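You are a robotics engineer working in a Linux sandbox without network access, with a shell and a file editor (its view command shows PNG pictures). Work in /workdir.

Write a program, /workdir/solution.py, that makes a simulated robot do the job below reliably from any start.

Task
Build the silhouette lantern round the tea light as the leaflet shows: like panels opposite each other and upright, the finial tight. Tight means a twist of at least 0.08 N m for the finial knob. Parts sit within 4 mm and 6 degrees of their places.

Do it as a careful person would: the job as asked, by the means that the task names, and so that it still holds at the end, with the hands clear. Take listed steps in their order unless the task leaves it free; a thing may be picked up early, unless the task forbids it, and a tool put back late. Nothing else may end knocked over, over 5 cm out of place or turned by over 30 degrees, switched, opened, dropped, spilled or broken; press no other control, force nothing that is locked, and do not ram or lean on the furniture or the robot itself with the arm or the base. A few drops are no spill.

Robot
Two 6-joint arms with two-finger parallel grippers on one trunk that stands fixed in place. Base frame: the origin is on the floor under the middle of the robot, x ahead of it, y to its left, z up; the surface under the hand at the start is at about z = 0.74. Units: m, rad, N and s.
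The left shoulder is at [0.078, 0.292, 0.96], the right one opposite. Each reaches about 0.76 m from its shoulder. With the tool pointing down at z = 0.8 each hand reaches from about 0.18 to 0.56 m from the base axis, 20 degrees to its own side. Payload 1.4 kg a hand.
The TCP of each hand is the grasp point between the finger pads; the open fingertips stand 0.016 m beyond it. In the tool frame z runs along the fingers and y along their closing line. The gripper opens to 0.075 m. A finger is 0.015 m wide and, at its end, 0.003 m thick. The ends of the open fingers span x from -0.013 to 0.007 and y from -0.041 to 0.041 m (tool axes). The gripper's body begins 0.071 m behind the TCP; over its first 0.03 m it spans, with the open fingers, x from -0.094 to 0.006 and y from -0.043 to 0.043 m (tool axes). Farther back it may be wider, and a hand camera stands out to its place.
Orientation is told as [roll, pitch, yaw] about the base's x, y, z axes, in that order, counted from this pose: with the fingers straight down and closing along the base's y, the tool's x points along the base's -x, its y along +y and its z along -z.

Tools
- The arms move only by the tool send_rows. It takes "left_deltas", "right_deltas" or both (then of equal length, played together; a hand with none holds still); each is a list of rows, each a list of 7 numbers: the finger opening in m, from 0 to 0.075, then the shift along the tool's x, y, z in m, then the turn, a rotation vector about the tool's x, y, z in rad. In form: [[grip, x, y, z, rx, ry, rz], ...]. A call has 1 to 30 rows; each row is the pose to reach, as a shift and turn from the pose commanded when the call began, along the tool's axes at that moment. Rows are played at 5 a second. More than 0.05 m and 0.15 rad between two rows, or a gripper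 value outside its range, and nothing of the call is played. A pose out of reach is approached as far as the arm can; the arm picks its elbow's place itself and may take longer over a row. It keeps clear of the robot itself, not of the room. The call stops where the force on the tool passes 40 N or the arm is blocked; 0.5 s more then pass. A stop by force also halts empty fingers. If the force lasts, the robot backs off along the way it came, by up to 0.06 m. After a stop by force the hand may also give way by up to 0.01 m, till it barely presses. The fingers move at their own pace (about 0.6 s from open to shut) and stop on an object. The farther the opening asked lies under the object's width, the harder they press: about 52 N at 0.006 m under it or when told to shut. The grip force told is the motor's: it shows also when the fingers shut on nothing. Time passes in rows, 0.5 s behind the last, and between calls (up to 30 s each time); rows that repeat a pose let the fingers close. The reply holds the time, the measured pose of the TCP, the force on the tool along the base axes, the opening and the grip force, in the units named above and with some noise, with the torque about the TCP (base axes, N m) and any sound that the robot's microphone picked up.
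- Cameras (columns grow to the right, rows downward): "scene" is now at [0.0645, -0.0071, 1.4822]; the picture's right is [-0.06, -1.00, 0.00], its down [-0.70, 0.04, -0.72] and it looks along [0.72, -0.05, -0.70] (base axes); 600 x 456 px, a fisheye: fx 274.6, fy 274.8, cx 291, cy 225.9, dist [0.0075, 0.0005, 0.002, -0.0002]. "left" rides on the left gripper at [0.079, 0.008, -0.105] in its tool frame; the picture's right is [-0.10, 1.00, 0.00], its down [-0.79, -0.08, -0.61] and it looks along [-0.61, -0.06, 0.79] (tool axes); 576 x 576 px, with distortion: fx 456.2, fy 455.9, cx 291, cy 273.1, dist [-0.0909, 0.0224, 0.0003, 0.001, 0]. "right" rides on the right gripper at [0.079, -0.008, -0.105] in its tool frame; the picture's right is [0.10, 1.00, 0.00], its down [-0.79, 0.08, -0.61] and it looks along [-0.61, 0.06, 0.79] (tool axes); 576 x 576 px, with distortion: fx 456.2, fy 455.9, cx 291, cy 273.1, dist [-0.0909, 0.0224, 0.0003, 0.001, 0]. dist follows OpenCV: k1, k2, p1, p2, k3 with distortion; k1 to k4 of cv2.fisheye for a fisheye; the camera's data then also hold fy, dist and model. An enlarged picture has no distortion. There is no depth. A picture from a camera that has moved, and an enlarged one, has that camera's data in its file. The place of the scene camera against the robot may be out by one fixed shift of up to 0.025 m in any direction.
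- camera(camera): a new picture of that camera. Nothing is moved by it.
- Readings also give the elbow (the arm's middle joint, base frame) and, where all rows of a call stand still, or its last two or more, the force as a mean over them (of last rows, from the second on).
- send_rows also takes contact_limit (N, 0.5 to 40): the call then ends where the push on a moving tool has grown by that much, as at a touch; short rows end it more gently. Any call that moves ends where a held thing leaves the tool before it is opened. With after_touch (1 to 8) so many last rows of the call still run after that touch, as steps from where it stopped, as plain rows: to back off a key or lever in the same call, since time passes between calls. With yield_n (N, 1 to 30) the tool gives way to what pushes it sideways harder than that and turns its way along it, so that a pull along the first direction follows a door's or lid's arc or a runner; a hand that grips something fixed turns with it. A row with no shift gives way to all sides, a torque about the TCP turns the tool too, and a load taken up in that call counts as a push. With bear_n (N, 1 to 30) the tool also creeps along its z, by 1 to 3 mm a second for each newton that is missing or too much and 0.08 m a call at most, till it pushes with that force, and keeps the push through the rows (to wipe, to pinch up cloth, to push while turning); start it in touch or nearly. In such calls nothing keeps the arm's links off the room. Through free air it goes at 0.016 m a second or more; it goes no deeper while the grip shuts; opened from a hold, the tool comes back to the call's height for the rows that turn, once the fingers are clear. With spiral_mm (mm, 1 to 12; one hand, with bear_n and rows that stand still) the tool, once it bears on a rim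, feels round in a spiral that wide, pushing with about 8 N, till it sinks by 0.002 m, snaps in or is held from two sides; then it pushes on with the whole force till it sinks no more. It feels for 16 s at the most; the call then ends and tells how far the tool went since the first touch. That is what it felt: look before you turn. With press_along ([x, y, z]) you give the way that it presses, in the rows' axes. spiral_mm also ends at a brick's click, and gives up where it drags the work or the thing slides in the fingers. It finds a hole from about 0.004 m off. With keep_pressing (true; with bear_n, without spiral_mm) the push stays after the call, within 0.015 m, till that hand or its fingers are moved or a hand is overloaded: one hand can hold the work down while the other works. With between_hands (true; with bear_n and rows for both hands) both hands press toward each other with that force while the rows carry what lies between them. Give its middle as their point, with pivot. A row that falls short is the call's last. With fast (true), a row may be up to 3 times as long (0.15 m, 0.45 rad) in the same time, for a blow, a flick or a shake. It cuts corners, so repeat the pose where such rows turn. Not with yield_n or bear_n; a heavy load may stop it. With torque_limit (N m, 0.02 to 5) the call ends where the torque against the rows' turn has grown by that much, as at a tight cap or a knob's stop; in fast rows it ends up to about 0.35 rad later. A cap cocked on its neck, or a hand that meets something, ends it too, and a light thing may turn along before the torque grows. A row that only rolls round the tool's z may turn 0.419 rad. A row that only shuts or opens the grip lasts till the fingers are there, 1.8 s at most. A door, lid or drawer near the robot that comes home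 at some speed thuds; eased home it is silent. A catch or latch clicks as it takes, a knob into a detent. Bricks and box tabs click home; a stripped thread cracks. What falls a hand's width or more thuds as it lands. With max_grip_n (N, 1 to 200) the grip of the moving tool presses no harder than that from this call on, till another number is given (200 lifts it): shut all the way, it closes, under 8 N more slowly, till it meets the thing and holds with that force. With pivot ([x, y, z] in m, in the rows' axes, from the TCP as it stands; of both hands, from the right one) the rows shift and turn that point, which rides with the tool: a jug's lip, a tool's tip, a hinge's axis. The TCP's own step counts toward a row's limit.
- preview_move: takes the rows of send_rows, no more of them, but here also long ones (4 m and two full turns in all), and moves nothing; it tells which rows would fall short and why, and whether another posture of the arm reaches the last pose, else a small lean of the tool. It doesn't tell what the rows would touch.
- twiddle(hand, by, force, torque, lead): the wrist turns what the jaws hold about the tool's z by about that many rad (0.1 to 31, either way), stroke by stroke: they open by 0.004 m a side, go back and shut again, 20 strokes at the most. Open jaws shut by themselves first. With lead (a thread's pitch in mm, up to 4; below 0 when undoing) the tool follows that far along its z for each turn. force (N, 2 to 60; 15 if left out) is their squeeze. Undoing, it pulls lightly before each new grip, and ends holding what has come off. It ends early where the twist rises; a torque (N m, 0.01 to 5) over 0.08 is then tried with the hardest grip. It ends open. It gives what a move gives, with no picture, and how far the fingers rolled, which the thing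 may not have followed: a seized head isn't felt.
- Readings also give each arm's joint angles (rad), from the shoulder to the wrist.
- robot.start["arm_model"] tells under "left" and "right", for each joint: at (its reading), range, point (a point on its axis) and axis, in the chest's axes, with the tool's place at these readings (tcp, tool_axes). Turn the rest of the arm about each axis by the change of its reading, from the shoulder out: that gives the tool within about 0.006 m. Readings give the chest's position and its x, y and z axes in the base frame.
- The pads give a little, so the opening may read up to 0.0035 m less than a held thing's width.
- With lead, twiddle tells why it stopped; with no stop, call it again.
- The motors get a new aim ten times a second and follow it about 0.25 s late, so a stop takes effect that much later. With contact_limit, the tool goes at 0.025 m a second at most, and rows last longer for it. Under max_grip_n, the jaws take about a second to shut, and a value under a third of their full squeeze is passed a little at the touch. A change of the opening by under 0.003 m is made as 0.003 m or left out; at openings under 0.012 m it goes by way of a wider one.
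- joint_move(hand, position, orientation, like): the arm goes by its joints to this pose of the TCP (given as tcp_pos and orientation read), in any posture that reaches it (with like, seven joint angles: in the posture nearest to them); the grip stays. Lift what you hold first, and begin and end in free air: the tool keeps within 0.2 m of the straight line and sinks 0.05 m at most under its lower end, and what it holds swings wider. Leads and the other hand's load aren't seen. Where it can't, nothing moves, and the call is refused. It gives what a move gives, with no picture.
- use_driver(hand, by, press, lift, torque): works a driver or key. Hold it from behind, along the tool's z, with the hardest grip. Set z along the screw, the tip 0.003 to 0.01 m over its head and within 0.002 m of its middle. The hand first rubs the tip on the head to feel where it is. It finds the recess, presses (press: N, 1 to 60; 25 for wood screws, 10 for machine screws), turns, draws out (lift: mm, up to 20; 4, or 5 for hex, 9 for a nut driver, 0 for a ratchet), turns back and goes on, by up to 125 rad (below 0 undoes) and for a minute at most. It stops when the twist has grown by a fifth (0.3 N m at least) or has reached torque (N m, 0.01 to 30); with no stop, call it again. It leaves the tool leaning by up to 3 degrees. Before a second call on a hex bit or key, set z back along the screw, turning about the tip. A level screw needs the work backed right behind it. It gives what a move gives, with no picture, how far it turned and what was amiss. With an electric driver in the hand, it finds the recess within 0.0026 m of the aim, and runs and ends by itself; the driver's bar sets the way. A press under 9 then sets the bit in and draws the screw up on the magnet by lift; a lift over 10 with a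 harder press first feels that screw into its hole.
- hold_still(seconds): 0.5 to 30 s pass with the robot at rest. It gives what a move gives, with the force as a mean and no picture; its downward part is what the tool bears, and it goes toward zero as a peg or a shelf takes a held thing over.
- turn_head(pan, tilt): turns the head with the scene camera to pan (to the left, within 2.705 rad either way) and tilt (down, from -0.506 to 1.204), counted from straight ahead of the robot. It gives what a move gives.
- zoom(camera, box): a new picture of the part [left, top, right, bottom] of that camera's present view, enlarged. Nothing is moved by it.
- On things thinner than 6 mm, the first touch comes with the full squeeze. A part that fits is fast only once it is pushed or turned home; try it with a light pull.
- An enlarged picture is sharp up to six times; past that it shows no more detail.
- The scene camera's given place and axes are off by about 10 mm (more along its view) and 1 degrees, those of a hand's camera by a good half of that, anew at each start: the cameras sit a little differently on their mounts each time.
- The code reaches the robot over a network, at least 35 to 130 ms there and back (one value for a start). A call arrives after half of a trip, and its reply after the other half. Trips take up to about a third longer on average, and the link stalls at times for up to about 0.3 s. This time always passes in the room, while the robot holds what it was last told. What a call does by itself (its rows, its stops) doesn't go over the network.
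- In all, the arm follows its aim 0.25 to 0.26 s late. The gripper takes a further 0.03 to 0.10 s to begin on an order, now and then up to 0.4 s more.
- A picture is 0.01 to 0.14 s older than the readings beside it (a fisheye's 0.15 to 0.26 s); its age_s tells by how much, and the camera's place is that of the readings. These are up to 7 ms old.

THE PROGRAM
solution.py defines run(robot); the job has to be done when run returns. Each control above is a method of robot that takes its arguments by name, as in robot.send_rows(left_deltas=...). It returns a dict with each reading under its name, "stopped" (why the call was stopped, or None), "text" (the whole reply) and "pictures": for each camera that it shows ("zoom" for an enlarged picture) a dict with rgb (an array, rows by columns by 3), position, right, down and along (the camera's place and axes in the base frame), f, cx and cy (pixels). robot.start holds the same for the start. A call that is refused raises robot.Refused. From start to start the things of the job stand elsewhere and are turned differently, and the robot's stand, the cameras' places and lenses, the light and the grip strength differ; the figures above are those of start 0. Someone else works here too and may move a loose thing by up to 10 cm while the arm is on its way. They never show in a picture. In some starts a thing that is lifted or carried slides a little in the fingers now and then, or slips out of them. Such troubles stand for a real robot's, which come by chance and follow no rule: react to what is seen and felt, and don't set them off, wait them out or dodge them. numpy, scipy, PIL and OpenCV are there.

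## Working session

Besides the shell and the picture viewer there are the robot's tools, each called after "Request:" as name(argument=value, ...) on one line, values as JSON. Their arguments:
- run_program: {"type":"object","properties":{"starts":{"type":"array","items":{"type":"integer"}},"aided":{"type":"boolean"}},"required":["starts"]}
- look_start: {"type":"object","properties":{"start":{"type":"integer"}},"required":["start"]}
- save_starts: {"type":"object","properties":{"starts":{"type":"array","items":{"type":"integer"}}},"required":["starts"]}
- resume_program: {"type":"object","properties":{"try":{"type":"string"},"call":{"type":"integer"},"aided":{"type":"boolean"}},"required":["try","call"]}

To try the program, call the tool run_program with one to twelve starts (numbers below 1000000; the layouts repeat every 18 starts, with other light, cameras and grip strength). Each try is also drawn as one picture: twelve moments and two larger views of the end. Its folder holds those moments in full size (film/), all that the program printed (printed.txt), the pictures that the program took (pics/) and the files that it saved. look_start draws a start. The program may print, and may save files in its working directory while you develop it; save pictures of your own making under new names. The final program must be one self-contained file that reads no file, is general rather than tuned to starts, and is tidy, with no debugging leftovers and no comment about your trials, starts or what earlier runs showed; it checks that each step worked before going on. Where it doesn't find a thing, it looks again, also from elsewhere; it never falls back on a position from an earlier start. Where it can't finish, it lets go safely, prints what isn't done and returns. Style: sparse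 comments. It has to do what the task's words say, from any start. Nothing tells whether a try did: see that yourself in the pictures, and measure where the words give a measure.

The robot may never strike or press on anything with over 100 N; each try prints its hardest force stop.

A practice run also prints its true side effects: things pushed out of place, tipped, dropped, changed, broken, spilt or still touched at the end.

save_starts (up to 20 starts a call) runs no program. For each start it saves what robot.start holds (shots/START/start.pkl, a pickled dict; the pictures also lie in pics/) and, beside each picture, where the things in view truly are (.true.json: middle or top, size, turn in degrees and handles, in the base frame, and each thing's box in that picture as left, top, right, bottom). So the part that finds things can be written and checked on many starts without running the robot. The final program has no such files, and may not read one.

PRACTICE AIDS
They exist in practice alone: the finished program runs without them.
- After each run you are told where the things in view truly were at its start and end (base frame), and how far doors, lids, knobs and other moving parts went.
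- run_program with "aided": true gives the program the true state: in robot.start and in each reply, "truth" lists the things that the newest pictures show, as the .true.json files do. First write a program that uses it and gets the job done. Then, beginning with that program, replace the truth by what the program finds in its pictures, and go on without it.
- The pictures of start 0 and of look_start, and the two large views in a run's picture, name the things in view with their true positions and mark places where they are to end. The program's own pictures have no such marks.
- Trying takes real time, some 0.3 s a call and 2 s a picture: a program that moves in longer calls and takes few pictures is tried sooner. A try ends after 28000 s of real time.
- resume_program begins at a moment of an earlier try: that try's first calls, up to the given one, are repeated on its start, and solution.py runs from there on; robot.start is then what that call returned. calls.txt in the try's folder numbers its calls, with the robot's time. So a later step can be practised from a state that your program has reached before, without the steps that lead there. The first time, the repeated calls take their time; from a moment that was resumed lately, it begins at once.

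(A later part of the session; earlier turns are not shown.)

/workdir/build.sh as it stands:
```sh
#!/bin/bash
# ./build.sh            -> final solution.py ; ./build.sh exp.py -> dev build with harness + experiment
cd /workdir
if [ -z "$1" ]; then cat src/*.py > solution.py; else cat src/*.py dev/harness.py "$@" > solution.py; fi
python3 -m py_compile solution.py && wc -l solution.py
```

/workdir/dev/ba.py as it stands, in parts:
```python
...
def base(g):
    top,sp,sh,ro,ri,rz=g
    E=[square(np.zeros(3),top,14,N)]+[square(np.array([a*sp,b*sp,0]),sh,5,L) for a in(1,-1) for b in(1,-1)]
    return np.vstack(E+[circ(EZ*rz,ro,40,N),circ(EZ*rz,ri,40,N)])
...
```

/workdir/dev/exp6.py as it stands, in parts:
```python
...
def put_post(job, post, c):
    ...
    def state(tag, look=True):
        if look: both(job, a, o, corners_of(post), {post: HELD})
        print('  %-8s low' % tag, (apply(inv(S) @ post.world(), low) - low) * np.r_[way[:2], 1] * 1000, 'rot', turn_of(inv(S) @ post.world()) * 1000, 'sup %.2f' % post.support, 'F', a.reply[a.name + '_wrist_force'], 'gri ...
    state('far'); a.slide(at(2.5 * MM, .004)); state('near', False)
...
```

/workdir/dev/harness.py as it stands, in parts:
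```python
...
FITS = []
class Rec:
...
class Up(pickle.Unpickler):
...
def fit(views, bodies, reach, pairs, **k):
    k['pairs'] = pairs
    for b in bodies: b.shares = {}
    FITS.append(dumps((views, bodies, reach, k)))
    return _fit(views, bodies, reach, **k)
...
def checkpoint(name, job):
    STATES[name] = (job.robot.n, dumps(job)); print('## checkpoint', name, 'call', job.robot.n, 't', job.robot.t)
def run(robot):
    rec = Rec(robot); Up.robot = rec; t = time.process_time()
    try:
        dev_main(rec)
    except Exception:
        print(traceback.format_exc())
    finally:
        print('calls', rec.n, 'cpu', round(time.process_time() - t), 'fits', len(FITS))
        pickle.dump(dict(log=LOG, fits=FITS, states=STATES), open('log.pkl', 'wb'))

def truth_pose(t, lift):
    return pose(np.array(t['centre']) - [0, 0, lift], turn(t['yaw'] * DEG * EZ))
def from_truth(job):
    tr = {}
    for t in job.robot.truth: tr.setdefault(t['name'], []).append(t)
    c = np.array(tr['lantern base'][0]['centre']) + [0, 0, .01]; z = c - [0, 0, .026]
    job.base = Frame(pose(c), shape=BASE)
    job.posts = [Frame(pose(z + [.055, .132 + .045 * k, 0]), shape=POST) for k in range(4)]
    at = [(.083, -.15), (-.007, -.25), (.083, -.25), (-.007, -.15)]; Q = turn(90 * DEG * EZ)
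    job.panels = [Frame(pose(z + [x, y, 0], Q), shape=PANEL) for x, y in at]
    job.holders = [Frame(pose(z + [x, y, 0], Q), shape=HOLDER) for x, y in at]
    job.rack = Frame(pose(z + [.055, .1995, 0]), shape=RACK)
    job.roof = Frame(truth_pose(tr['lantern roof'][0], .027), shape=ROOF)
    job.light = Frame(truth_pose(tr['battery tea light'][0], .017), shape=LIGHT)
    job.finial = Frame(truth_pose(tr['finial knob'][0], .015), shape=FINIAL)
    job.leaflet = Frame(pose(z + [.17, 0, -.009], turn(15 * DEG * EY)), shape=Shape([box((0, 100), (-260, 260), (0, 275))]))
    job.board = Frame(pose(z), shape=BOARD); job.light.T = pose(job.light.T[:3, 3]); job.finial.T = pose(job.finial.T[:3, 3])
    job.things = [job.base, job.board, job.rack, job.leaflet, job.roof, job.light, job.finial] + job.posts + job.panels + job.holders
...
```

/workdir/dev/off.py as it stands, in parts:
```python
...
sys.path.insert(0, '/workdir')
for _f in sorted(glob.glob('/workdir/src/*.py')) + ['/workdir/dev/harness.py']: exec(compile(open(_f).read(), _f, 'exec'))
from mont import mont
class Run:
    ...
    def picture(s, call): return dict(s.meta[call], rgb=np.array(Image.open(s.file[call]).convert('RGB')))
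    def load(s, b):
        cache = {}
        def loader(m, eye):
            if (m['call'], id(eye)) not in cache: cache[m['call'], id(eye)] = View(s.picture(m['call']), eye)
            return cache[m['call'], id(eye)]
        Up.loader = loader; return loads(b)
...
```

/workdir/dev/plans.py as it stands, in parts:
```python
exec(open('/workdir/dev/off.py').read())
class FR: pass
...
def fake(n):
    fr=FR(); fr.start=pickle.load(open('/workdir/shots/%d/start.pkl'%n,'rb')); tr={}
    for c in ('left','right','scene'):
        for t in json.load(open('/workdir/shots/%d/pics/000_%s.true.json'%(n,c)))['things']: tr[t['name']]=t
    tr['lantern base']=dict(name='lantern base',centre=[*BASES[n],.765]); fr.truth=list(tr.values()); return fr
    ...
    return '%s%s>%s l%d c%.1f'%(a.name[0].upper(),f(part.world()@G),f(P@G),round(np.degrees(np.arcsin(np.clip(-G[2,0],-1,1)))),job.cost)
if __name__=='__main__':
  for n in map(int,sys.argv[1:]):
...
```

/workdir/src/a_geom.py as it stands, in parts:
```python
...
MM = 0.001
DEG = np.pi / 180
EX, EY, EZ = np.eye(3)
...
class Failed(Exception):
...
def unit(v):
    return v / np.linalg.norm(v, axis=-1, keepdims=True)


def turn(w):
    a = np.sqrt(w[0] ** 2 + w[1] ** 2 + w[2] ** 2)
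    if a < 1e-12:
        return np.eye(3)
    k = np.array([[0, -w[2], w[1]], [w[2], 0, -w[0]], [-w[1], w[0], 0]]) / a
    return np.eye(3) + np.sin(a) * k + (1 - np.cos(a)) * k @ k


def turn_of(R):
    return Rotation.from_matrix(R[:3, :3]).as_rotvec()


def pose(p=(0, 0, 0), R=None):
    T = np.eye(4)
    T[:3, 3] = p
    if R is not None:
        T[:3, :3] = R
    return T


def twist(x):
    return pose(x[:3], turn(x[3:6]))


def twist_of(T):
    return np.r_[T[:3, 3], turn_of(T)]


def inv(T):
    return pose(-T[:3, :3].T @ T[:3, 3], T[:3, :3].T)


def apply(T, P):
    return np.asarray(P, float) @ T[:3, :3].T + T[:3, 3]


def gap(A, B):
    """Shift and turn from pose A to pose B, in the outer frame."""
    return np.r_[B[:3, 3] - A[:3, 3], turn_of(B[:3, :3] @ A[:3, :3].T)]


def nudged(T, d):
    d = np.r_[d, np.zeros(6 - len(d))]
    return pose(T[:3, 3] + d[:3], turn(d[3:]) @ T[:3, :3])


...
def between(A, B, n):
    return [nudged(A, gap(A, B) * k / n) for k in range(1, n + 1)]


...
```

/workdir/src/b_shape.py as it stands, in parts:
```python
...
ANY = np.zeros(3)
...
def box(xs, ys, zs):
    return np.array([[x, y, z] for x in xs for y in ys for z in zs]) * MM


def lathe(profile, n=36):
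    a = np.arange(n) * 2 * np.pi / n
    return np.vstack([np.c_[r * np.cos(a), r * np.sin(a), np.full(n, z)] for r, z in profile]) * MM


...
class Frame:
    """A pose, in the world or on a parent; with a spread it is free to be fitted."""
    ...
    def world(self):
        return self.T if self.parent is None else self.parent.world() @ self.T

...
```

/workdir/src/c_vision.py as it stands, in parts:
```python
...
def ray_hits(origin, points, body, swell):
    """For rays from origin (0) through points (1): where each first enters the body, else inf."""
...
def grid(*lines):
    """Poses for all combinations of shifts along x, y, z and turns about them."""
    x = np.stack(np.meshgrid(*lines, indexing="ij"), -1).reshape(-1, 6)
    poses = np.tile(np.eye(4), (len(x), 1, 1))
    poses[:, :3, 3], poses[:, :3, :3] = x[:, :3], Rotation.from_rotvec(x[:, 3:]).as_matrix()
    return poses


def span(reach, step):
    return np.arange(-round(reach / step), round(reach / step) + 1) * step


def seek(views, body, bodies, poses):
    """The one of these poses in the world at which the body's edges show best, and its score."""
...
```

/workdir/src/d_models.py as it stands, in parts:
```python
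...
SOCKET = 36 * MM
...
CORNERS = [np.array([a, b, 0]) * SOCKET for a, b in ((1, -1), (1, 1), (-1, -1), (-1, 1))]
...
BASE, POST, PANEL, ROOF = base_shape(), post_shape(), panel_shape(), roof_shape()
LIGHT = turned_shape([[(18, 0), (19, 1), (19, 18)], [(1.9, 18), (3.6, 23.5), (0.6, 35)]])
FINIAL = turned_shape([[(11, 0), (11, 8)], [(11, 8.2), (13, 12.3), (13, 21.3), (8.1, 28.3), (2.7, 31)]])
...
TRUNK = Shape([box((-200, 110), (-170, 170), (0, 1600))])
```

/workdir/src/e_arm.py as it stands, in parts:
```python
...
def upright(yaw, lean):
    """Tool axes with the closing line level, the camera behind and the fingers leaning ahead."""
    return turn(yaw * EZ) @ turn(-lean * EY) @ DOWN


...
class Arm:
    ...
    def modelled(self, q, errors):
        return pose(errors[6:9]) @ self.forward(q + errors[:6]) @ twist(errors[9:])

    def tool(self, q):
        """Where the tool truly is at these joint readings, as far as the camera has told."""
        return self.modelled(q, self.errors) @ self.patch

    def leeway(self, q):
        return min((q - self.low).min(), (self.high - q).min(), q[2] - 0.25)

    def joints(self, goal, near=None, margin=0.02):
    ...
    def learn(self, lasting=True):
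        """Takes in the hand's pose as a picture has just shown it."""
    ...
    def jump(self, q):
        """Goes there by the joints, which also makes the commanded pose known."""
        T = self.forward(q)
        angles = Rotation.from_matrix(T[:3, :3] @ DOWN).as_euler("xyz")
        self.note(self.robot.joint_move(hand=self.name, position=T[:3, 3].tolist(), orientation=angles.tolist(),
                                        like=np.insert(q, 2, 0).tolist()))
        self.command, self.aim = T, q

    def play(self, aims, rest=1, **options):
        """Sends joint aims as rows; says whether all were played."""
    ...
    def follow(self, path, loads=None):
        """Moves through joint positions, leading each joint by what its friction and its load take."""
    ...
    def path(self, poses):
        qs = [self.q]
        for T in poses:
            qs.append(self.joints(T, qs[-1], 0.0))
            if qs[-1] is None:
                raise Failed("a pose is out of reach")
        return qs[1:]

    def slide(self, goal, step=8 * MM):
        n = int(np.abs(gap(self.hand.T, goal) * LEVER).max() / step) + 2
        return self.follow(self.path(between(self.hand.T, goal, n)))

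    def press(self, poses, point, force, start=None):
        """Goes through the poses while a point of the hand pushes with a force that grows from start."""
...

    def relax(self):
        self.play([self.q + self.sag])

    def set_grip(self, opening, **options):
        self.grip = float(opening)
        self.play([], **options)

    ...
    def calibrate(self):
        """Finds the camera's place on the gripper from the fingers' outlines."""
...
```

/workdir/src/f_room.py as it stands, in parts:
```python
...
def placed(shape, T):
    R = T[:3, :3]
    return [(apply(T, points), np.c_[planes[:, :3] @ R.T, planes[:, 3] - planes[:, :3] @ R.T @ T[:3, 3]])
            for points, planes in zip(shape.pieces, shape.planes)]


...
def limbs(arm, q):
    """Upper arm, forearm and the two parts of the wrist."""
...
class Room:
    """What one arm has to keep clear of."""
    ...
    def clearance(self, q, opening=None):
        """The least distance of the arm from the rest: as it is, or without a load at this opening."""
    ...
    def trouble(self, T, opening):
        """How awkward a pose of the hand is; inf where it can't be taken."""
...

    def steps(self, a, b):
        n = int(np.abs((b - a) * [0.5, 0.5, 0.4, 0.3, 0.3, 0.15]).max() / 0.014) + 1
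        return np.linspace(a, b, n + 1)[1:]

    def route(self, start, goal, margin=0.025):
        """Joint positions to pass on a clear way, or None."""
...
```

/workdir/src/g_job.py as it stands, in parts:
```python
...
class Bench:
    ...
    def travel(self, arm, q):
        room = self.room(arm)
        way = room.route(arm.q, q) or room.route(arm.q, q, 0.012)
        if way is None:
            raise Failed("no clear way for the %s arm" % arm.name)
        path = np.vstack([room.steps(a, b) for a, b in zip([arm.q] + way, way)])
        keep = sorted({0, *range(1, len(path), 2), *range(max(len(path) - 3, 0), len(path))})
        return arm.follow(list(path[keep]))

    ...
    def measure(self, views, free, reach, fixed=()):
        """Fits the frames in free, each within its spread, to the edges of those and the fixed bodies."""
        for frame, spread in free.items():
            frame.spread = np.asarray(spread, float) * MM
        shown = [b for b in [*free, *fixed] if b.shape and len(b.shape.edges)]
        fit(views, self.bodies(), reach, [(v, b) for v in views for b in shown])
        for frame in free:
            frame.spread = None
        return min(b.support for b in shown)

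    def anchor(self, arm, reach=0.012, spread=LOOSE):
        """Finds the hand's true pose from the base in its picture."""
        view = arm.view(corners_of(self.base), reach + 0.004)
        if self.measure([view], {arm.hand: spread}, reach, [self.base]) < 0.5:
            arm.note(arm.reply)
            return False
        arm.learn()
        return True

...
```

View /tmp/a.png

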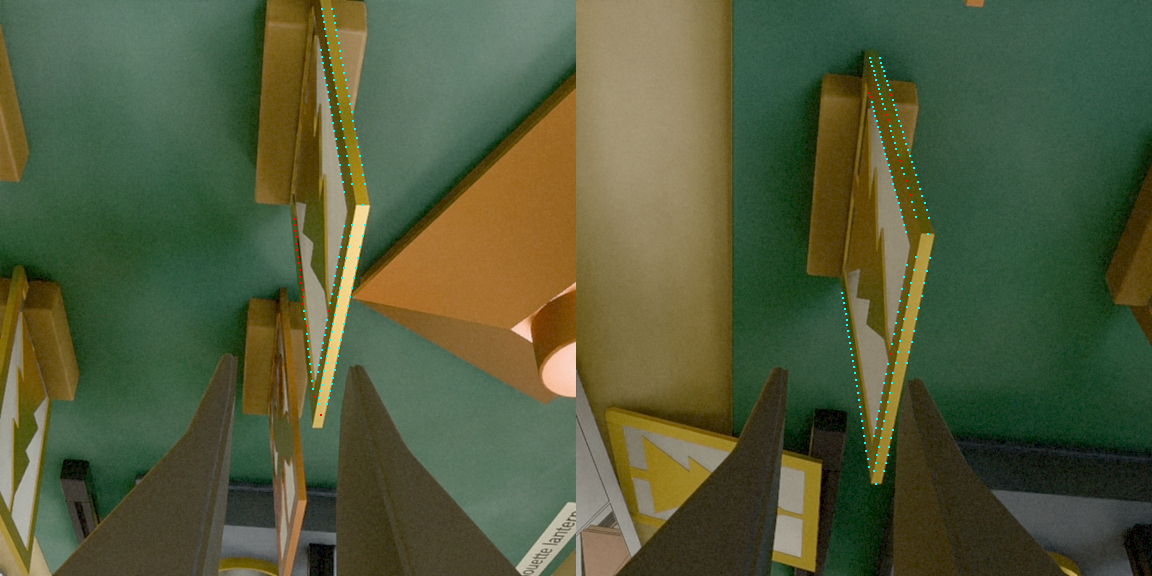

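```bash
cd /workdir; git init -q 2>/dev/null; printf 'runs\nshots\npics\nstart0\n__pycache__\n' > .gitignore; git add -A >/dev/null 2>&1; git -c user.name=x -c user.email=x@x commit -qm wip 2>/dev/null
git mv src/h_uses.py src/g_parts.py 2>/dev/null || mv src/h_uses.py src/g_parts.py; git mv src/g_job.py src/h_bench.py 2>/dev/null || mv src/g_job.py src/h_bench.py
cat > src/g_parts.py <<'E'


# ---------------------------------------------------------------- parts, grips and the poses of each fitting

LEANS = (0, 10, 20, 30, 40, 50, -10, -20)
QUARTERS = [turn(k * 90 * DEG * EZ) for k in range(4)]
POST_TILT, POST_HEIGHT, ROOF_SEAT = 14, 88 * MM, 81 * MM


def grips(height, leans=LEANS, shifts=(0,), yaws=(0,)):
    """Costs and poses of the hand on an upright part, the lowest corner of the fingertips at this height."""
    return [((lean / 35) ** 2 - 0.02 * x,
             pose(R=turn(yaw * DEG * EZ)) @ pose(np.array([x, 0, height + 7 * abs(np.sin(lean * DEG))]) * MM,
                                                 upright(0, lean * DEG)) @ pose([0.001, 0, -0.016]))
            for lean in leans for x in shifts for yaw in yaws]


class Kind:
    """turns: how many turns about z leave it the same; width: between the fingers; rise: the lift that frees it;
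    force: of the grip; slack and play: how far its pose is in doubt where it stands and in the hand."""

    def __init__(self, shape, turns, holds, width, rise, force, slack, play):
        self.shape, self.holds, self.width, self.rise, self.force = shape, holds, width * MM, rise * MM, force
        self.turns = [pose(R=turn(2 * np.pi * k / turns * EZ)) for k in range(turns)]
        self.slack, self.play = np.array(slack, float), np.array(play, float)
        self.wide, self.free = self.width + 18 * MM, self.width + 11 * MM


KINDS = {
    "tea light": Kind(LIGHT, 24, grips(8), 38, 45, 15, [4, 4, 0.7, 5, 5, 0.1], [3, 2, 3, 20, 40, 0.1]),
    "post": Kind(POST, 4, grips(78), 12, 35, 55, [4, 4, 0.5, 8, 8, 2], [3, 0.7, 3, 8, 30, 0.2]),
    "panel": Kind(PANEL, 2, grips(64, LEANS[:6], (0, -7, -14)), 2.4, 30, 45, [3, 3, 0.3, 20, 2, 10],
                  [3, 0.7, 3, 6, 30, 6]),
    "roof": Kind(ROOF, 4, grips(33, yaws=range(0, 90, 15)), 28, 45, 45, [4, 4, 1, 5, 5, 30], [3, 3, 3, 30, 30, 30]),
    "finial": Kind(FINIAL, 24, grips(10), 26, 45, 20, [4, 4, 0.7, 5, 5, 0.1], [3, 2, 3, 15, 40, 0.1]),
}


class Part(Frame):
    def __init__(self, name, T):
        super().__init__(T, shape=KINDS[name].shape)
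        self.name, self.fitted = name, False

    @property
    def kind(self):
        return KINDS[self.name]


def post_pose(socket, way, slack, height, tilt=POST_TILT):
    """A post leaning towards a corner of its socket, with its low corner slack short of it at a height (mm)."""
    corner = 5.7 * MM * way
    lean = turn(np.cross(EZ, unit(way)) * tilt * DEG)
    return socket @ pose(corner + (height * EZ - slack * way) * MM, lean) @ pose(-corner)


def panel_pose(slot, x, y, z, roll=0, swing=0):
    """A panel with its first corner at x, y, z (mm) of the slot, the other corner raised and swung aside."""
    R = turn(swing * DEG * EZ) @ turn(-roll * DEG * EY)
    return slot @ pose(np.array([x, y, z]) * MM, R) @ pose(32.5 * MM * EX)


def light_uses(base):
    return [([base @ R, nudged(base @ R, 0.03 * EZ)], base @ R) for R in KINDS["tea light"].turns]


def post_uses(base, corner):
    sockets = [base @ pose(corner, R) for R in QUARTERS]
    return [([post_pose(socket, way, 3.5, 18), nudged(socket, 0.005 * EZ), nudged(socket, -0.02 * EZ)], (socket, way))
            for socket in sockets for way in np.sign(CORNERS)]


def panel_uses(base, side):
    slots = [base @ pose(side * SOCKET, R) for R in QUARTERS if abs(R[:, 0] @ side) < 0.5]
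    return [([slot, panel_pose(slot, -26.5, 0, 100, 12), panel_pose(slot, -32.5, 0, 80)], slot) for slot in slots]


def roof_uses(base):
    seats = [base @ pose(ROOF_SEAT * EZ, R) for R in QUARTERS]
    return [([T, nudged(T, 0.025 * EZ)], T) for T in seats]


def finial_uses(top):
    poses = [top @ R for R in KINDS["finial"].turns]
    return [([nudged(T, 0.02 * EZ), T @ pose(R=turn(-0.7 * EZ)), T @ pose(R=turn(0.7 * EZ))], T) for T in poses]
E
cat > src/h_bench.py <<'E'


# ---------------------------------------------------------------- looking and moving

SIGHT = np.array([-np.sin(25 * DEG), 0, np.cos(25 * DEG)])


def corners_of(body):
    return apply(body.world(), np.vstack(body.shape.pieces))


class Bench:
    def __init__(self, robot):
        self.robot = robot
        self.arms = [Arm(robot, "left"), Arm(robot, "right")]
        self.things, self.trunk = [], Frame(np.eye(4), shape=TRUNK)
        self.base = self.board = None

    def other(self, arm):
        return self.arms[arm is self.arms[0]]

    def bodies(self):
        return self.things + [arm.hand for arm in self.arms] + [self.trunk]

    def room(self, arm):
        return Room(arm, self.bodies(), self.other(arm))

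    def apart(self, arm, q):
        other = self.other(arm)
        return Room(arm, [other.hand], other).distance(placed(arm.hand.shape, arm.tool(q)) + limbs(arm, q), 0.1)

    def travel(self, arm, q):
        if q is None:
            raise Failed("a pose is out of reach")
        if np.abs(q - arm.q).max() < 0.01:
            return
        room = self.room(arm)
        way = room.route(arm.q, q) or room.route(arm.q, q, 0.012)
        if way is None:
            raise Failed("no clear way for the %s arm" % arm.name)
        path = np.vstack([room.steps(a, b) for a, b in zip([arm.q] + way, way)])
        keep = sorted({0, *range(1, len(path), 2), *range(max(len(path) - 3, 0), len(path))})
        if np.abs(q - arm.q).max() > 0.4:
            arm.patch = np.eye(4)
        if not arm.follow(list(path[keep])):
            raise Failed("the %s arm was stopped on its way" % arm.name)

    def park(self, arm):
        self.travel(arm, arm.joints(pose([0.24, arm.side * 0.42, 1.0], upright(0, 0))))

    def go(self, arm, T):
        """Takes the hand to a pose, after the other arm has made way if it has to."""
        q = arm.joints(T)
        if q is not None and (self.apart(arm, q) < 0.05 or self.room(arm).route(arm.q, q) is None):
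            self.park(self.other(arm))
        self.travel(arm, q)

    def measure(self, views, free, reach, fixed=()):
        """Fits the frames in free, each within its spread, to the edges of those and the fixed bodies."""
        for frame, spread in free.items():
            frame.spread = np.asarray(spread, float) * MM
        shown = [b for b in [*free, *fixed] if b.shape and len(b.shape.edges)]
        fit(views, self.bodies(), reach, [(v, b) for v in views for b in shown])
        for frame in free:
            frame.spread = None
        return min(b.support for b in shown)

    def anchor(self, arm, reach=0.012, spread=(10, 10, 10, 30, 30, 30)):
        """Finds the hand's true pose from the base in its picture."""
        view = arm.view(corners_of(self.base), reach + 0.004)
        if self.measure([view], {arm.hand: spread}, reach, [self.base]) < 0.5:
            arm.note(arm.reply)
            return False
        arm.learn()
        return True

    def lookouts(self, arm, point, bearings, leans, distances, clear=0.035):
        """Clear joint positions from which the hand's camera points at a point."""
        room = self.room(arm)
        for bearing in bearings:
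            for lean in leans:
                for distance in distances:
                    R = upright(-arm.side * bearing * DEG, lean * DEG)
                    q = arm.joints(pose(point - R @ (arm.eye.T[:3, 3] + distance * SIGHT), R), margin=0.08)
                    if q is not None and room.clearance(q) > clear:
                        yield q

    def hidden(self, arm, q, points):
        eye = apply(arm.tool(q), arm.eye.T[:3, 3])
        return np.any([ray_hits(eye, points, b, 0) < 0.97 for b in self.bodies() if b is not arm.hand], 0).mean()

    def tune(self, arm):
        """Learns how the arm's readings are off, from looks at the base in widely different postures."""
        point, marks = self.base.T[:3, 3], apply(self.base.T, CORNERS)
        for count in range(9):
            first = not arm.sightings
            found = self.lookouts(arm, point, range(-40, 141, 20), (0, 15, 30, 45), (0.22, 0.27, 0.33, 0.4),
                                  0.049 if len(arm.sightings) < 2 else 0.035)
            found = [q for q in found if self.hidden(arm, q, marks) == 0 and np.abs(q - arm.q).max() > 0.1]
            if len(arm.sightings) >= 6 or not found:
                break
            if first:
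                q = max(found, key=lambda q: arm.tool(q)[2, 3] + 0.3 * min(arm.leeway(q), 0.3))
            else:
                q = max(found, key=lambda q: min(np.linalg.norm(q - s[0]) for s in arm.sightings + [(arm.q,)]))
            try:
                self.travel(arm, q)
            except Failed:
                continue
            self.anchor(arm, *((0.045, (20, 20, 20, 80, 80, 80)) if first else (0.02,)))
        self.park(arm)
        if len(arm.sightings) < 3:
            raise Failed("the %s hand's camera doesn't find the base" % arm.name)

    def watch(self, worker, points):
        """Brings the other hand's camera to where it sees these points across the worker's own view."""
        arm, middle = self.other(worker), points.mean(0)
        marks = apply(self.base.T, CORNERS) + 2 * MM * EZ
        own = unit((middle - worker.eye.world()[:3, 3]) * [1, 1, 0])

        def fault(q):
            eye = arm.tool(q) @ arm.eye.T
            way = middle - eye[:3, 3]
            return (self.hidden(arm, q, points) + 0.3 * self.hidden(arm, q, marks) + 0.5 * np.linalg.norm(way)
                    + 0.5 * (unit(way * [1, 1, 0]) @ own) ** 2 + 0.3 * abs(unit(way)[2] + 0.5)
                    + 3 * max(0, 0.08 - self.apart(arm, q)) + 5 * max(0, 0.95 - unit(way) @ eye[:3, 2]))

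        found = self.lookouts(arm, middle, range(-30, 136, 15), (15, 25, 35, 45, 55), (0.28, 0.33, 0.39))
        ranked = sorted(((fault(q), tuple(q)) for q in found))
        for cost, q in ranked[:6]:
            if fault(arm.q) < cost + 0.12:
                return
            try:
                self.travel(arm, np.array(q))
            except Failed:
                continue
            self.anchor(arm)
            return
        raise Failed("no place to watch from")

    def look(self, points, free=None, held=None):
        """Pictures of both hands: finds the hands from the base, then the held part and the free bodies."""
        free, sharp = dict(free or {}), [1, 1, 1, 3, 3, 3]
        views = [arm.view(np.r_[corners_of(self.base)[1::2], points], 0.008) for arm in self.arms]
        self.measure(views, {arm.hand: [3, 3, 3, 8, 8, 8] for arm in self.arms}, 0.005, [self.base])
        if held:
            hold = inv(held.T)[:3, 3] * [1, 0, 1]
            slips = grid(span(0.009, 0.0015), [0], span(0.009, 0.0015), [0], span(0.15, 0.025), [0])
            found, _ = seek(views, held, self.bodies(), held.world() @ pose(hold) @ slips @ pose(-hold))
            held.T, free[held] = inv(held.parent.T) @ found, held.kind.play
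        self.measure(views, {**{arm.hand: sharp for arm in self.arms}, **free}, 0.003, [self.base])
        for arm in self.arms:
            arm.learn(False)
        return views

    def plan(self, part, uses):
        """The least awkward arm, turn of the part, grip and use; a use has poses that the part is to take."""
        best, kind = (np.inf, None), part.kind
        for arm in self.arms:
            room = Room(arm, [b for b in self.things if b not in (part, self.board, self.base)] + [self.trunk])
            for first, grip in sorted(kind.holds, key=lambda g: g[0]):
                if first >= best[0]:
                    break
                take = put = np.inf, None
                for R in kind.turns:
                    T = part.T @ R @ grip
                    reach = np.linalg.norm(T[:3, 3] - arm.points[1])
                    if reach < 0.62:
                        poses = [nudged(T, h * kind.rise * EZ) for h in (0, 0.5, 1)]
                        take = min(take, (3 * reach + room.troubles(poses, kind.wide), R), key=lambda t: t[0])
                for poses, use in uses if first + take[0] < best[0] else ():
                    put = min(put, (room.troubles([P @ grip for P in poses], kind.free), use), key=lambda t: t[0])
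                if first + take[0] + put[0] < best[0]:
                    best = first + take[0] + put[0], (arm, take[1], grip, put[1])
        if best[1] is None:
            raise Failed("no way to take and place the " + part.name)
        return best[1]
E
python3 - <<'E'
p='/workdir/src/f_room.py'; s=open(p).read()
s=s.replace('''    def steps(self''','''    def troubles(self, poses, opening):
        total = 0
        for T in poses:
            total += self.trouble(T, opening) if total < np.inf else 0
        return total

    def steps(self''')
open(p,'w').write(s)
p='/workdir/src/e_arm.py'; s=open(p).read()
s=s.replace('''    def relax(self):''','''    def reach(self, goal, tolerance, tries=3):
        for _ in range(tries):
            self.slide(goal)
            if np.abs(gap(self.hand.T, goal)[:3]).max() < tolerance:
                break

    def carry(self, pose_of_load):
        return self.slide(pose_of_load @ inv(self.load.T))

    def push(self, pose_of_load, rows, point, force, start=None):
        """Moves the load to a pose while a point of it pushes with a force."""
        poses = between(self.hand.T, pose_of_load @ inv(self.load.T), rows)
        return self.press(poses, apply(self.load.T, point), force, start)

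    def relax(self):''')
open(p,'w').write(s)
E
cat > src/i_fit.py <<'E'


# ---------------------------------------------------------------- fitting the parts

def note(*words):
    pass


class Fitter(Bench):
    def spot(self, arm, part):
        """Finds a standing part from the hand that hovers over it."""
        view, slack = arm.view(corners_of(part), 0.018), part.kind.slack * MM
        lines = [span(2.6 * s, step) if s > 2 * step else [0] for s, step in zip(slack, (0.0012,) * 3 + (0.014,) * 3)]
        if part.name == "panel":
            lines[0], lines[3] = span(0.006, 0.002), span(0.12, 0.02)
        before = part.T
        part.T, _ = seek([view], part, self.bodies(), part.T @ grid(*lines))
        support = self.measure([view], {part: part.kind.slack}, 0.002)
        note("spot", part.name, support, twist_of(inv(before) @ part.T) * 1000)
        if support < 0.45:
            part.T = before
            raise Failed("the %s isn't where it was" % part.name)

    def take(self, part, uses):
        kind = part.kind
        arm, R, grip, use = self.plan(part, uses)
        part.T = part.T @ R
        arm.set_grip(kind.wide, max_grip_n=kind.force)
        self.go(arm, nudged(part.T @ grip, kind.rise * EZ))
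        self.spot(arm, part)
        above = nudged(part.T @ grip, 0.8 * kind.rise * EZ)
        if np.linalg.norm(gap(arm.hand.T, above)[:2]) > 3 * MM:
            arm.slide(above)
        arm.reach(part.T @ grip, 1.5 * MM)
        miss = twist_of(grip @ inv(arm.hand.T) @ part.T)
        arm.set_grip(0)
        arm.play([], rest=3)
        note("take", arm.name, np.round(np.arcsin(grip[0, 2]) / DEG), miss * 1000, arm.width)
        if not -0.006 < arm.width - kind.width < 0.002 or arm.width < 0.0006:
            arm.set_grip(kind.wide)
            arm.slide(nudged(arm.hand.T, kind.rise * EZ))
            raise Failed("the %s isn't in the fingers" % part.name)
        part.T = inv(grip) @ twist(miss * [1, 0, 1, 0, 1, 0] if part.name != "roof" else miss)
        part.parent, arm.load = arm.hand, part
        arm.slide(nudged(arm.hand.T, (kind.rise + 0.005) * EZ))
        return arm, use

    def bring(self, arm, place, points):
        """Carries the load to a pose over its place and measures it there."""
        part = arm.load
        self.go(arm, place @ inv(part.T))
        self.watch(arm, apply(place, points))
        self.see(arm)

    def see(self, arm, free=None):
        part = arm.load
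        views = self.look(corners_of(part), free, part)
        if part.support < 0.4:
            raise Failed("the %s isn't seen in the hand" % part.name)
        return views

    def line_up(self, arm, place, point, tolerance, tries=4):
        """Holds the load at a pose, till a point of it is seen within tolerance of where it belongs."""
        for _ in range(tries):
            arm.carry(place)
            self.see(arm)
            miss = apply(arm.load.world(), point) - apply(place, point)
            note("line up", miss * 1000, gap(place, arm.load.world())[3:] * 1000, arm.load.support)
            if np.abs(miss * [1, 1, 0.5]).max() < tolerance:
                break

    def release(self, arm):
        part = arm.load
        arm.relax()
        part.T, part.parent, arm.load = part.world(), None, None
        arm.set_grip(part.kind.free)
        arm.slide(nudged(arm.hand.T, part.kind.rise * EZ))

    def confirm(self, part, place, spread):
        """Looks whether a part that was let go sits in its place."""
        part.T = place
        self.look(corners_of(part), {part: spread})
        miss = gap(place, part.T)
        note("confirm", part.name, part.support, miss * 1000)
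        if part.support < 0.4 or np.linalg.norm(miss[:3]) > 3 * MM or np.linalg.norm(miss[3:]) > 5 * DEG:
            raise Failed("the %s doesn't sit in its place" % part.name)
        part.fitted = True

    def fit_light(self, light):
        arm, seat = self.take(light, light_uses(self.base.T))
        self.bring(arm, nudged(seat, 0.03 * EZ), lathe([(19, 0), (19, 18)], 6))
        for _ in range(4):
            self.line_up(arm, nudged(seat, 0.011 * EZ), ANY, 1.2 * MM)
            arm.push(nudged(seat, -MM * EZ), 5, ANY, -EZ, ANY)
            self.see(arm)
            miss = gap(seat, light.world())
            note("light down", miss * 1000)
            if miss[2] < 2.5 * MM and np.linalg.norm(miss[:2]) < 3 * MM:
                self.release(arm)
                return self.confirm(light, seat, [2, 2, 2, 40, 40, 0.1])
        raise Failed("the tea light doesn't go into the ring")

    def fit_post(self, post, corner):
        arm, (socket, way) = self.take(post, post_uses(self.base.T, corner))
        low, ahead = 5.7 * MM * way, socket[:3, :3] @ unit(way)

        def state(tag):
            P = inv(socket) @ post.world()
            note(tag, (apply(P, low) - low) * (way + EZ) * 1000, turn_of(P) * 1000, post.support, arm.reply[arm.name + "_wrist_force"])

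        self.bring(arm, post_pose(socket, way, 3.5, 18), box((-6, 6), (-6, 6), (0, 20, 50)))
        for _ in range(5):
            self.line_up(arm, post_pose(socket, way, 3.5, 5), low, 2 * MM)
            arm.push(post_pose(socket, way, 3.5, -2.8), 4, low, -0.5 * EZ, ANY)
            state("touch")
            force = -0.5 * EZ
            for side in (0.6, -0.6, 0):
                force, start = 2.5 * unit(ahead + side * np.cross(EZ, ahead)) - 0.5 * EZ, force
                arm.push(post_pose(socket, way, -0.5, -3), 3, low, force, start)
                state("side")
            self.see(arm)
            state("corner")
            force, start = 1.2 * ahead - 2 * EZ, force
            arm.push(post_pose(socket, way, -0.5, -5, 0), 10, low, force, start)
            state("upright")
            arm.push(post_pose(socket, way, 0, -21, 0), 6, low, -2.5 * EZ, force)
            self.see(arm)
            state("down")
            if gap(socket, post.world())[2] < -16 * MM:
                self.release(arm)
                return self.confirm(post, nudged(socket, -0.02 * EZ), [0.5, 0.5, 2, 30, 30, 0.2])
            arm.carry(nudged(post.world(), (0.008 - gap(socket, post.world())[2]) * EZ))
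        raise Failed("the post doesn't go into its socket")

    def fit_panel(self, panel, side):
        arm, slot = self.take(panel, panel_uses(self.base.T, side))
        posts = [b for b in self.things if b.shape is POST]
        posts = [min(posts, key=lambda p: np.linalg.norm(p.T[:3, 3] - apply(slot, s * SOCKET * EX))) for s in (-1, 1)]
        first, back = -32.5 * MM * EX, -slot[:3, 0]
        loose = {post: [0.3, 0.3, 0.1, 30, 30, 0.2] for post in posts}

        def state(tag):
            self.see(arm, loose)
            P = inv(slot) @ panel.world()
            note(tag, apply(P, first) * 1000, apply(P, -first) * 1000, "tops", *[apply(inv(slot) @ p.T, [0, 0, .108])[:2] * 1000 for p in posts], np.array([b.support for b in [panel] + posts]), arm.reply[arm.name + "_wrist_force"])

        self.bring(arm, panel_pose(slot, -26.5, 2.8, 102, 12), box((-32, 0, 32), (0,), (-20, 0, 30)))
        for _ in range(4):
            self.line_up(arm, panel_pose(slot, -26, 2.8, 93, 12), first, 1.5 * MM)
            arm.carry(panel_pose(slot, -26, 2.8, 82, 12))
            arm.push(panel_pose(slot, -32, 2.8, 82, 12), 4, first, 0.8 * back, ANY)
            state("pushed")
            arm.push(panel_pose(slot, -33, -7, 82, 12), 10, first, 0.8 * back)
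            arm.push(panel_pose(slot, -35, 0, 82, 12), 5, first, 0.8 * back)
            state("back")
            arm.push(panel_pose(slot, -36, 0, 79), 10, first, 0.8 * back)
            state("level")
            arm.carry(panel_pose(slot, -32.5, 0, 76))
            state("centre")
            for swing in (4, -4, 0):
                arm.slide(panel_pose(slot, -32.5, 0, 75, 0, swing) @ inv(panel.T), 1.5 * MM)
            state("swung")
            arm.carry(panel_pose(slot, -32.5, 0, 45))
            state("half")
            if gap(slot, panel.world())[2] < 0.05:
                arm.carry(panel_pose(slot, -32.5, 0, 0))
                state("down")
                if np.linalg.norm(gap(slot, panel.world())[:3]) < 4 * MM:
                    self.release(arm)
                    return self.confirm(panel, slot, [1, 1, 2, 30, 10, 10])
            arm.carry(nudged(panel.world(), (0.095 - gap(slot, panel.world())[2]) * EZ))
        raise Failed("the panel doesn't go into its grooves")

    def fit_roof(self, roof):
        arm, seat = self.take(roof, roof_uses(self.base.T))
        self.bring(arm, nudged(seat, 0.025 * EZ), box((-46, 46), (-46, 46), (0, 8)))
        for radius in (2, 4, 5, 5):
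            self.line_up(arm, nudged(seat, 0.012 * EZ), ANY, 1.2 * MM)
            arm.push(nudged(seat, -MM * EZ), 5, ANY, -1.5 * EZ, ANY)
            self.see(arm)
            note("roof down", gap(seat, roof.world()) * 1000)
            round_trip = [nudged(seat, np.array([radius * np.cos(a), radius * np.sin(a), -1]) * MM)
                          for a in np.arange(13) * np.pi / 6] + [nudged(seat, -MM * EZ)]
            arm.press([P @ inv(roof.T) for P in round_trip], roof.T[:3, 3], -2 * EZ)
            self.see(arm)
            miss = gap(seat, roof.world())
            note("roof round", miss * 1000)
            if miss[2] + 0.05 * np.abs(miss[3:5]).sum() < 3 * MM:
                self.release(arm)
                return self.confirm(roof, seat, [2, 2, 2, 30, 30, 30])
        raise Failed("the roof doesn't go over the posts")

    def fit_finial(self, finial, roof):
        arm, top = self.take(finial, finial_uses(roof.T @ pose(55 * MM * EZ)))
        loose = {roof: [2, 2, 0.5, 5, 5, 30]}

        def at(height, angle):
            return pose(apply(roof.T, (55 + height) * MM * EZ), top[:3, :3] @ turn(angle * EZ))

        def state(tag):
            self.see(arm, loose)
            note(tag, twist_of(inv(roof.T) @ finial.world() @ pose(-55 * MM * EZ))[:3] * 1000, (inv(roof.T) @ finial.world())[:2, 2] * 1000, gap(self.base.T, roof.T)[:3] * 1000, finial.support, roof.support, arm.reply[arm.name + "_wrist_force"], arm.reply[arm.name + "_moment"])
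            return twist_of(inv(roof.T) @ finial.world())[:3] - 55 * MM * EZ

        self.bring(arm, at(15, 0.7), lathe([(11, -20), (11, 0), (13, 15)], 6))
        state("far")
        for _ in range(6):
            self.line_up(arm, at(3, 0.7), ANY, 0.7 * MM)
            arm.push(at(-3, 0.7), 4, ANY, -EZ, ANY)
            miss = state("down")
            if np.linalg.norm(miss[:2]) < 0.9 * MM:
                break
        for stroke in range(40):
            height = miss[2] / MM
            poses = [at(height - 0.5, a) @ inv(finial.T) for a in np.linspace(0.7, -0.7, 13)[1:]]
            arm.press(poses, finial.T[:3, 3], -2 * EZ)
            miss = state("stroke %d" % stroke)
            if miss[2] < -5.7 * MM:
                break
            arm.relax()
            arm.set_grip(finial.kind.free)
            arm.follow(arm.path([at(miss[2] / MM, a) @ inv(finial.T) for a in np.linspace(-0.7, 0.7, 9)[1:]]))
            arm.reach(at(miss[2] / MM, 0.7) @ inv(finial.T), 1.2 * MM, 2)
            arm.set_grip(0)
        self.release(arm)
E
python3 - <<'E'
p='/workdir/dev/harness.py'; s=open(p).read()
s=s.replace("job.posts = [Frame(pose(z + [.055, .132 + .045 * k, 0]), shape=POST) for k in range(4)]","job.posts = [Part('post', pose(z + [.055, .132 + .045 * k, 0])) for k in range(4)]")
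s=s.replace("job.panels = [Frame(pose(z + [x, y, 0], Q), shape=PANEL) for x, y in at]","job.panels = [Part('panel', pose(z + [x, y, 0], Q)) for x, y in at]")
s=s.replace("Frame(truth_pose(tr['lantern roof'][0], .027), shape=ROOF)","Part('roof', truth_pose(tr['lantern roof'][0], .027))")
s=s.replace("Frame(truth_pose(tr['battery tea light'][0], .017), shape=LIGHT)","Part('tea light', truth_pose(tr['battery tea light'][0], .017))")
s=s.replace("Frame(truth_pose(tr['finial knob'][0], .015), shape=FINIAL)","Part('finial', truth_pose(tr['finial knob'][0], .015))")
s=s.replace("c = np.array(tr['lantern base'][0]['centre']) + [0, 0, .01]; z","c = np.mean([t['centre'] for t in tr['corner post']], 0) * [1, 1, 0] + [-.055, -.1995, .775] if 'lantern base' not in tr else np.array(tr['lantern base'][0]['centre']) + [0, 0, .01]; z")
s+='''
REC = [None]
def note(*w):
    print('%4d' % REC[0].n, 'f%d' % len(FITS), *[round(float(x), 4 if abs(x) < .08 else 2) if isinstance(x, (float, np.floating)) else np.round(x, 1) if isinstance(x, np.ndarray) and np.abs(x).max() > 1 else x for x in w])
'''
s=s.replace("rec = Rec(robot); Up.robot = rec;","rec = Rec(robot); Up.robot = REC[0] = rec;")
open(p,'w').write(s)
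E
cat > dev/exp7.py <<'E'
def dev_main(robot):
    job = Fitter(robot); from_truth(job)
    for a in job.arms:
        a.jump(a.joints(pose([.24, a.side * .42, 1.0], upright(0, 0)))); a.calibrate()
    for a in job.arms:
        job.tune(a); note('tuned', len(a.sightings), a.errors * 1000, np.abs([gap(a.modelled(q, a.errors), T) for q, T in a.sightings]).max(0) * 1000)
    steps = [(job.fit_light, job.light)] + [(job.fit_post, p, c) for p, c in zip(job.posts[::-1], CORNERS)]
    steps += [(job.fit_panel, job.panels[k], s) for k, s in zip((0, 1, 2, 3), (EX, -EX, EY, -EY))] + [(job.fit_roof, job.roof), (job.fit_finial, job.finial, job.roof)]
    for k, (f, *args) in enumerate(steps):
        checkpoint('%d' % k, job); f(*args)
    for a in job.arms: job.park(a)
E
./build.sh dev/exp7.py
cat > dev/fake.py <<'E'
"""Dry run of the planning code with an ideal robot and no pictures."""
exec(open('/workdir/dev/off.py').read())
class Fake:
    Refused = RuntimeError
    def __init__(s, n):
        s.start = pickle.load(open('/workdir/shots/%d/start.pkl' % n, 'rb')); s.n = 0; s.t = 0
        s.truth = []
        for f in glob.glob('/workdir/shots/%d/pics/*.true.json' % n):
            for t in json.load(open(f))['things']:
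                if not any(u['name'] == t['name'] and u['centre'] == t['centre'] for u in s.truth): s.truth.append(t)
def ideal(n):
    rb = Fake(n); REC[0] = rb; job = Fitter(rb); from_truth(job)
    for a in job.arms: put(a, a.joints(pose([.24, a.side * .42, 1.0], upright(0, 0))))
    return job
def put(a, q): a.q = q; a.hand.T = a.tool(q)
if __name__ == '__main__':
  for n in map(int, sys.argv[1:]):
    try: job = ideal(n)
    except KeyError as e: print(n, 'missing', e); continue
    B = job.base.T; t = time.time(); out = []
    for a in job.arms: out.append(len(list(job.lookouts(a, B[:3, 3], range(-40, 141, 20), (0, 15, 30, 45), (0.22, 0.27, 0.33, 0.4), .049))))
    todo = [(job.light, light_uses(B))] + [(p, post_uses(B, c)) for p, c in zip(job.posts[::-1], CORNERS)] + [(p, panel_uses(B, s)) for p, s in zip(job.panels, (EX, -EX, EY, -EY))] + [(job.roof, roof_uses(B)), (job.finial, finial_uses(B @ pose(.136 * EZ)))]
    for p, uses in todo:
        try:
            a, R, G, use = job.plan(p, uses); out.append('%s%d' % (a.name[0], round(np.arctan2(np.hypot(G[0, 2], G[1, 2]), -G[2, 2]) / DEG)))
        except Failed: out.append('FAIL'); use = uses[0][1]
        p.T = nudged(use[0], -.02 * EZ) if p.name == 'post' else use
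    print(n, B[:2, 3], *out, '%.0fs' % (time.time() - t))
E
python3 dev/fake.py 0 1 2 4 7 12 16
```

```text
1425 solution.py
0 [0.37 0.03] 10 6 l10 l10 l0 l0 l0 r20 r20 FAIL r10 r10 l10 6s
1 [0.42 0.03] 16 7 l0 l10 l0 l0 l0 r30 r20 r20 r20 r20 l20 7s
2 [0.47 0.03] 22 8 l0 l20 l10 l10 l0 r40 r20 r30 r20 r20 l20 6s
4 [ 0.37 -0.07] 3 15 l0 l20 l10 r30 l0 r10 r10 r10 r10 r0 l20 7s
7 [ 0.42 -0.12] 3 59 l20 l40 l30 r30 l20 r10 r10 r10 r10 r0 l50 8s
12 [ 0.47 -0.07] 5 38 r0 l40 l30 l30 l20 r30 r10 r20 r10 r10 r20 9s
16 [ 0.47 -0.02] 12 17 l10 l30 l20 l20 l10 r30 r20 r20 r20 r20 l30 8s
```

```bash
cd /workdir; cat > /tmp/v1.py <<'E'
__name__='x'
exec(open('/workdir/dev/fake.py').read())
job=ideal(0); B=job.base.T
for p,c in zip(job.posts,CORNERS): p.T=B@pose(c-.02*EZ)
job.light.T=B
for p,s in zip(job.panels[:2],(EX,-EX)): p.T=panel_uses(B,s)[0][1]
part=job.panels[2]
for arm in job.arms:
    room=Room(arm,[b for b in job.things if b not in (part,job.board,job.base)]+[job.trunk])
    def c(T,o):
        q=arm.joints(T,margin=.04); return -99 if q is None else round(room.clearance(q,o)*1000)
    for _,g in part.kind.holds:
        print(arm.name,round(np.arcsin(g[0,2])/DEG),(g[:3,3]*1000).round(),[[c(nudged(part.T@R@g,h*EZ),.02) for h in (0,.03)] for R in part.kind.turns],[[c(P@g,.013) for P in ps] for ps,_ in panel_uses(B,EY)])
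E
python3 /tmp/v1.py
```

```text
left 0 [-1.  0. 80.] [[-99, -99], [-99, -99]] [[2, 37, 45], [-99, -99, -99]]
left 0 [-8.  0. 80.] [[-99, -99], [-99, -99]] [[7, 36, 44], [-99, -99, -99]]
left 0 [-15.   0.  80.] [[-99, -99], [-99, -99]] [[8, 35, 43], [-99, -99, -99]]
left 10 [-4.  0. 81.] [[-99, -99], [-99, -99]] [[9, 31, 40], [-99, -99, -99]]
left 10 [-11.   0.  81.] [[-99, -99], [-99, -99]] [[11, 29, 39], [-99, -99, -99]]
left 10 [-18.   0.  81.] [[-99, -99], [-99, -99]] [[4, 28, 37], [-99, -99, -99]]
left 20 [-6.  0. 81.] [[-99, -99], [-99, -99]] [[13, 23, 34], [-99, -99, -99]]
left 20 [-13.   0.  81.] [[-99, -99], [-99, -99]] [[6, 21, 32], [-99, -99, -99]]
left 20 [-20.   0.  81.] [[-99, -99], [-99, -99]] [[0, 19, 31], [-99, -99, -99]]
left 30 [-9.  0. 81.] [[-99, -99], [-99, -99]] [[8, 15, 27], [-99, -99, -99]]
left 30 [-16.   0.  81.] [[-99, -99], [-99, -99]] [[2, 12, 25], [-99, -99, -99]]
left 30 [-23.   0.  81.] [[-99, -99], [-99, -99]] [[0, 10, 23], [-99, -99, -99]]
left 40 [-11.   0.  80.] [[-99, -99], [-99, -99]] [[2, 6, 19], [-99, -99, -99]]
left 40 [-18.   0.  80.] [[-99, -99], [-99, -99]] [[0, 3, 17], [-99, -99, -99]]
left 40 [-25.   0.  80.] [[-99, -99], [-99, -99]] [[-3, 1, 15], [-99, -99, -99]]
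left 50 [-13.   0.  79.] [[-99, -99], [18, 18]] [[0, -3, 10], [-99, -99, -99]]
left 50 [-20.   0.  79.] [[-99, -99], [19, 19]] [[-3, -6, 8], [-99, -99, -99]]
left 50 [-27.   0.  79.] [[-99, -99], [19, 19]] [[-7, -9, 6], [-99, -99, -99]]
right 0 [-1.  0. 80.] [[50, 50], [50, 50]] [[2, -99, -99], [-99, -99, -99]]
right 0 [-8.  0. 80.] [[50, 50], [50, 50]] [[7, -99, -99], [-99, -99, -99]]
right 0 [-15.   0.  80.] [[50, 50], [50, 50]] [[8, 6, -99], [-99, -99, -99]]
right 10 [-4.  0. 81.] [[50, 50], [50, 50]] [[9, 2, -99], [-99, -99, -99]]
right 10 [-11.   0.  81.] [[50, 50], [50, 50]] [[11, 0, 11], [-99, -99, -99]]
right 10 [-18.   0.  81.] [[50, 50], [50, 50]] [[4, -1, 9], [-99, -99, -99]]
right 20 [-6.  0. 81.] [[50, 50], [50, 50]] [[5, -6, 5], [-99, -99, -99]]
right 20 [-13.   0.  81.] [[50, 50], [50, 50]] [[4, -8, 4], [-99, -99, -99]]
right 20 [-20.   0.  81.] [[50, 50], [50, 50]] [[0, -9, 2], [-99, -99, -99]]
right 30 [-9.  0. 81.] [[50, 50], [45, 50]] [[-2, -14, -2], [-99, -99, -99]]
right 30 [-16.   0.  81.] [[50, 50], [39, 50]] [[-4, -16, -4], [-99, -99, -99]]
right 30 [-23.   0.  81.] [[50, 50], [33, 48]] [[-6, -18, -6], [-99, -99, -99]]
right 40 [-11.   0.  80.] [[50, 50], [-99, -99]] [[-10, -22, -10], [-99, -99, -99]]
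right 40 [-18.   0.  80.] [[50, 50], [-99, -99]] [[-12, -24, -12], [-99, -99, -99]]
right 40 [-25.   0.  80.] [[50, 50], [-99, -99]] [[-14, -26, -14], [-99, -99, -99]]
right 50 [-13.   0.  79.] [[50, 50], [-99, -99]] [[-18, -29, -18], [-99, -99, -99]]
right 50 [-20.   0.  79.] [[50, 50], [-99, -99]] [[-20, -31, -20], [-99, -99, -99]]
right 50 [-27.   0.  79.] [[50, 50], [-99, -99]] [[-22, -34, -22], [-99, -99, -99]]
```

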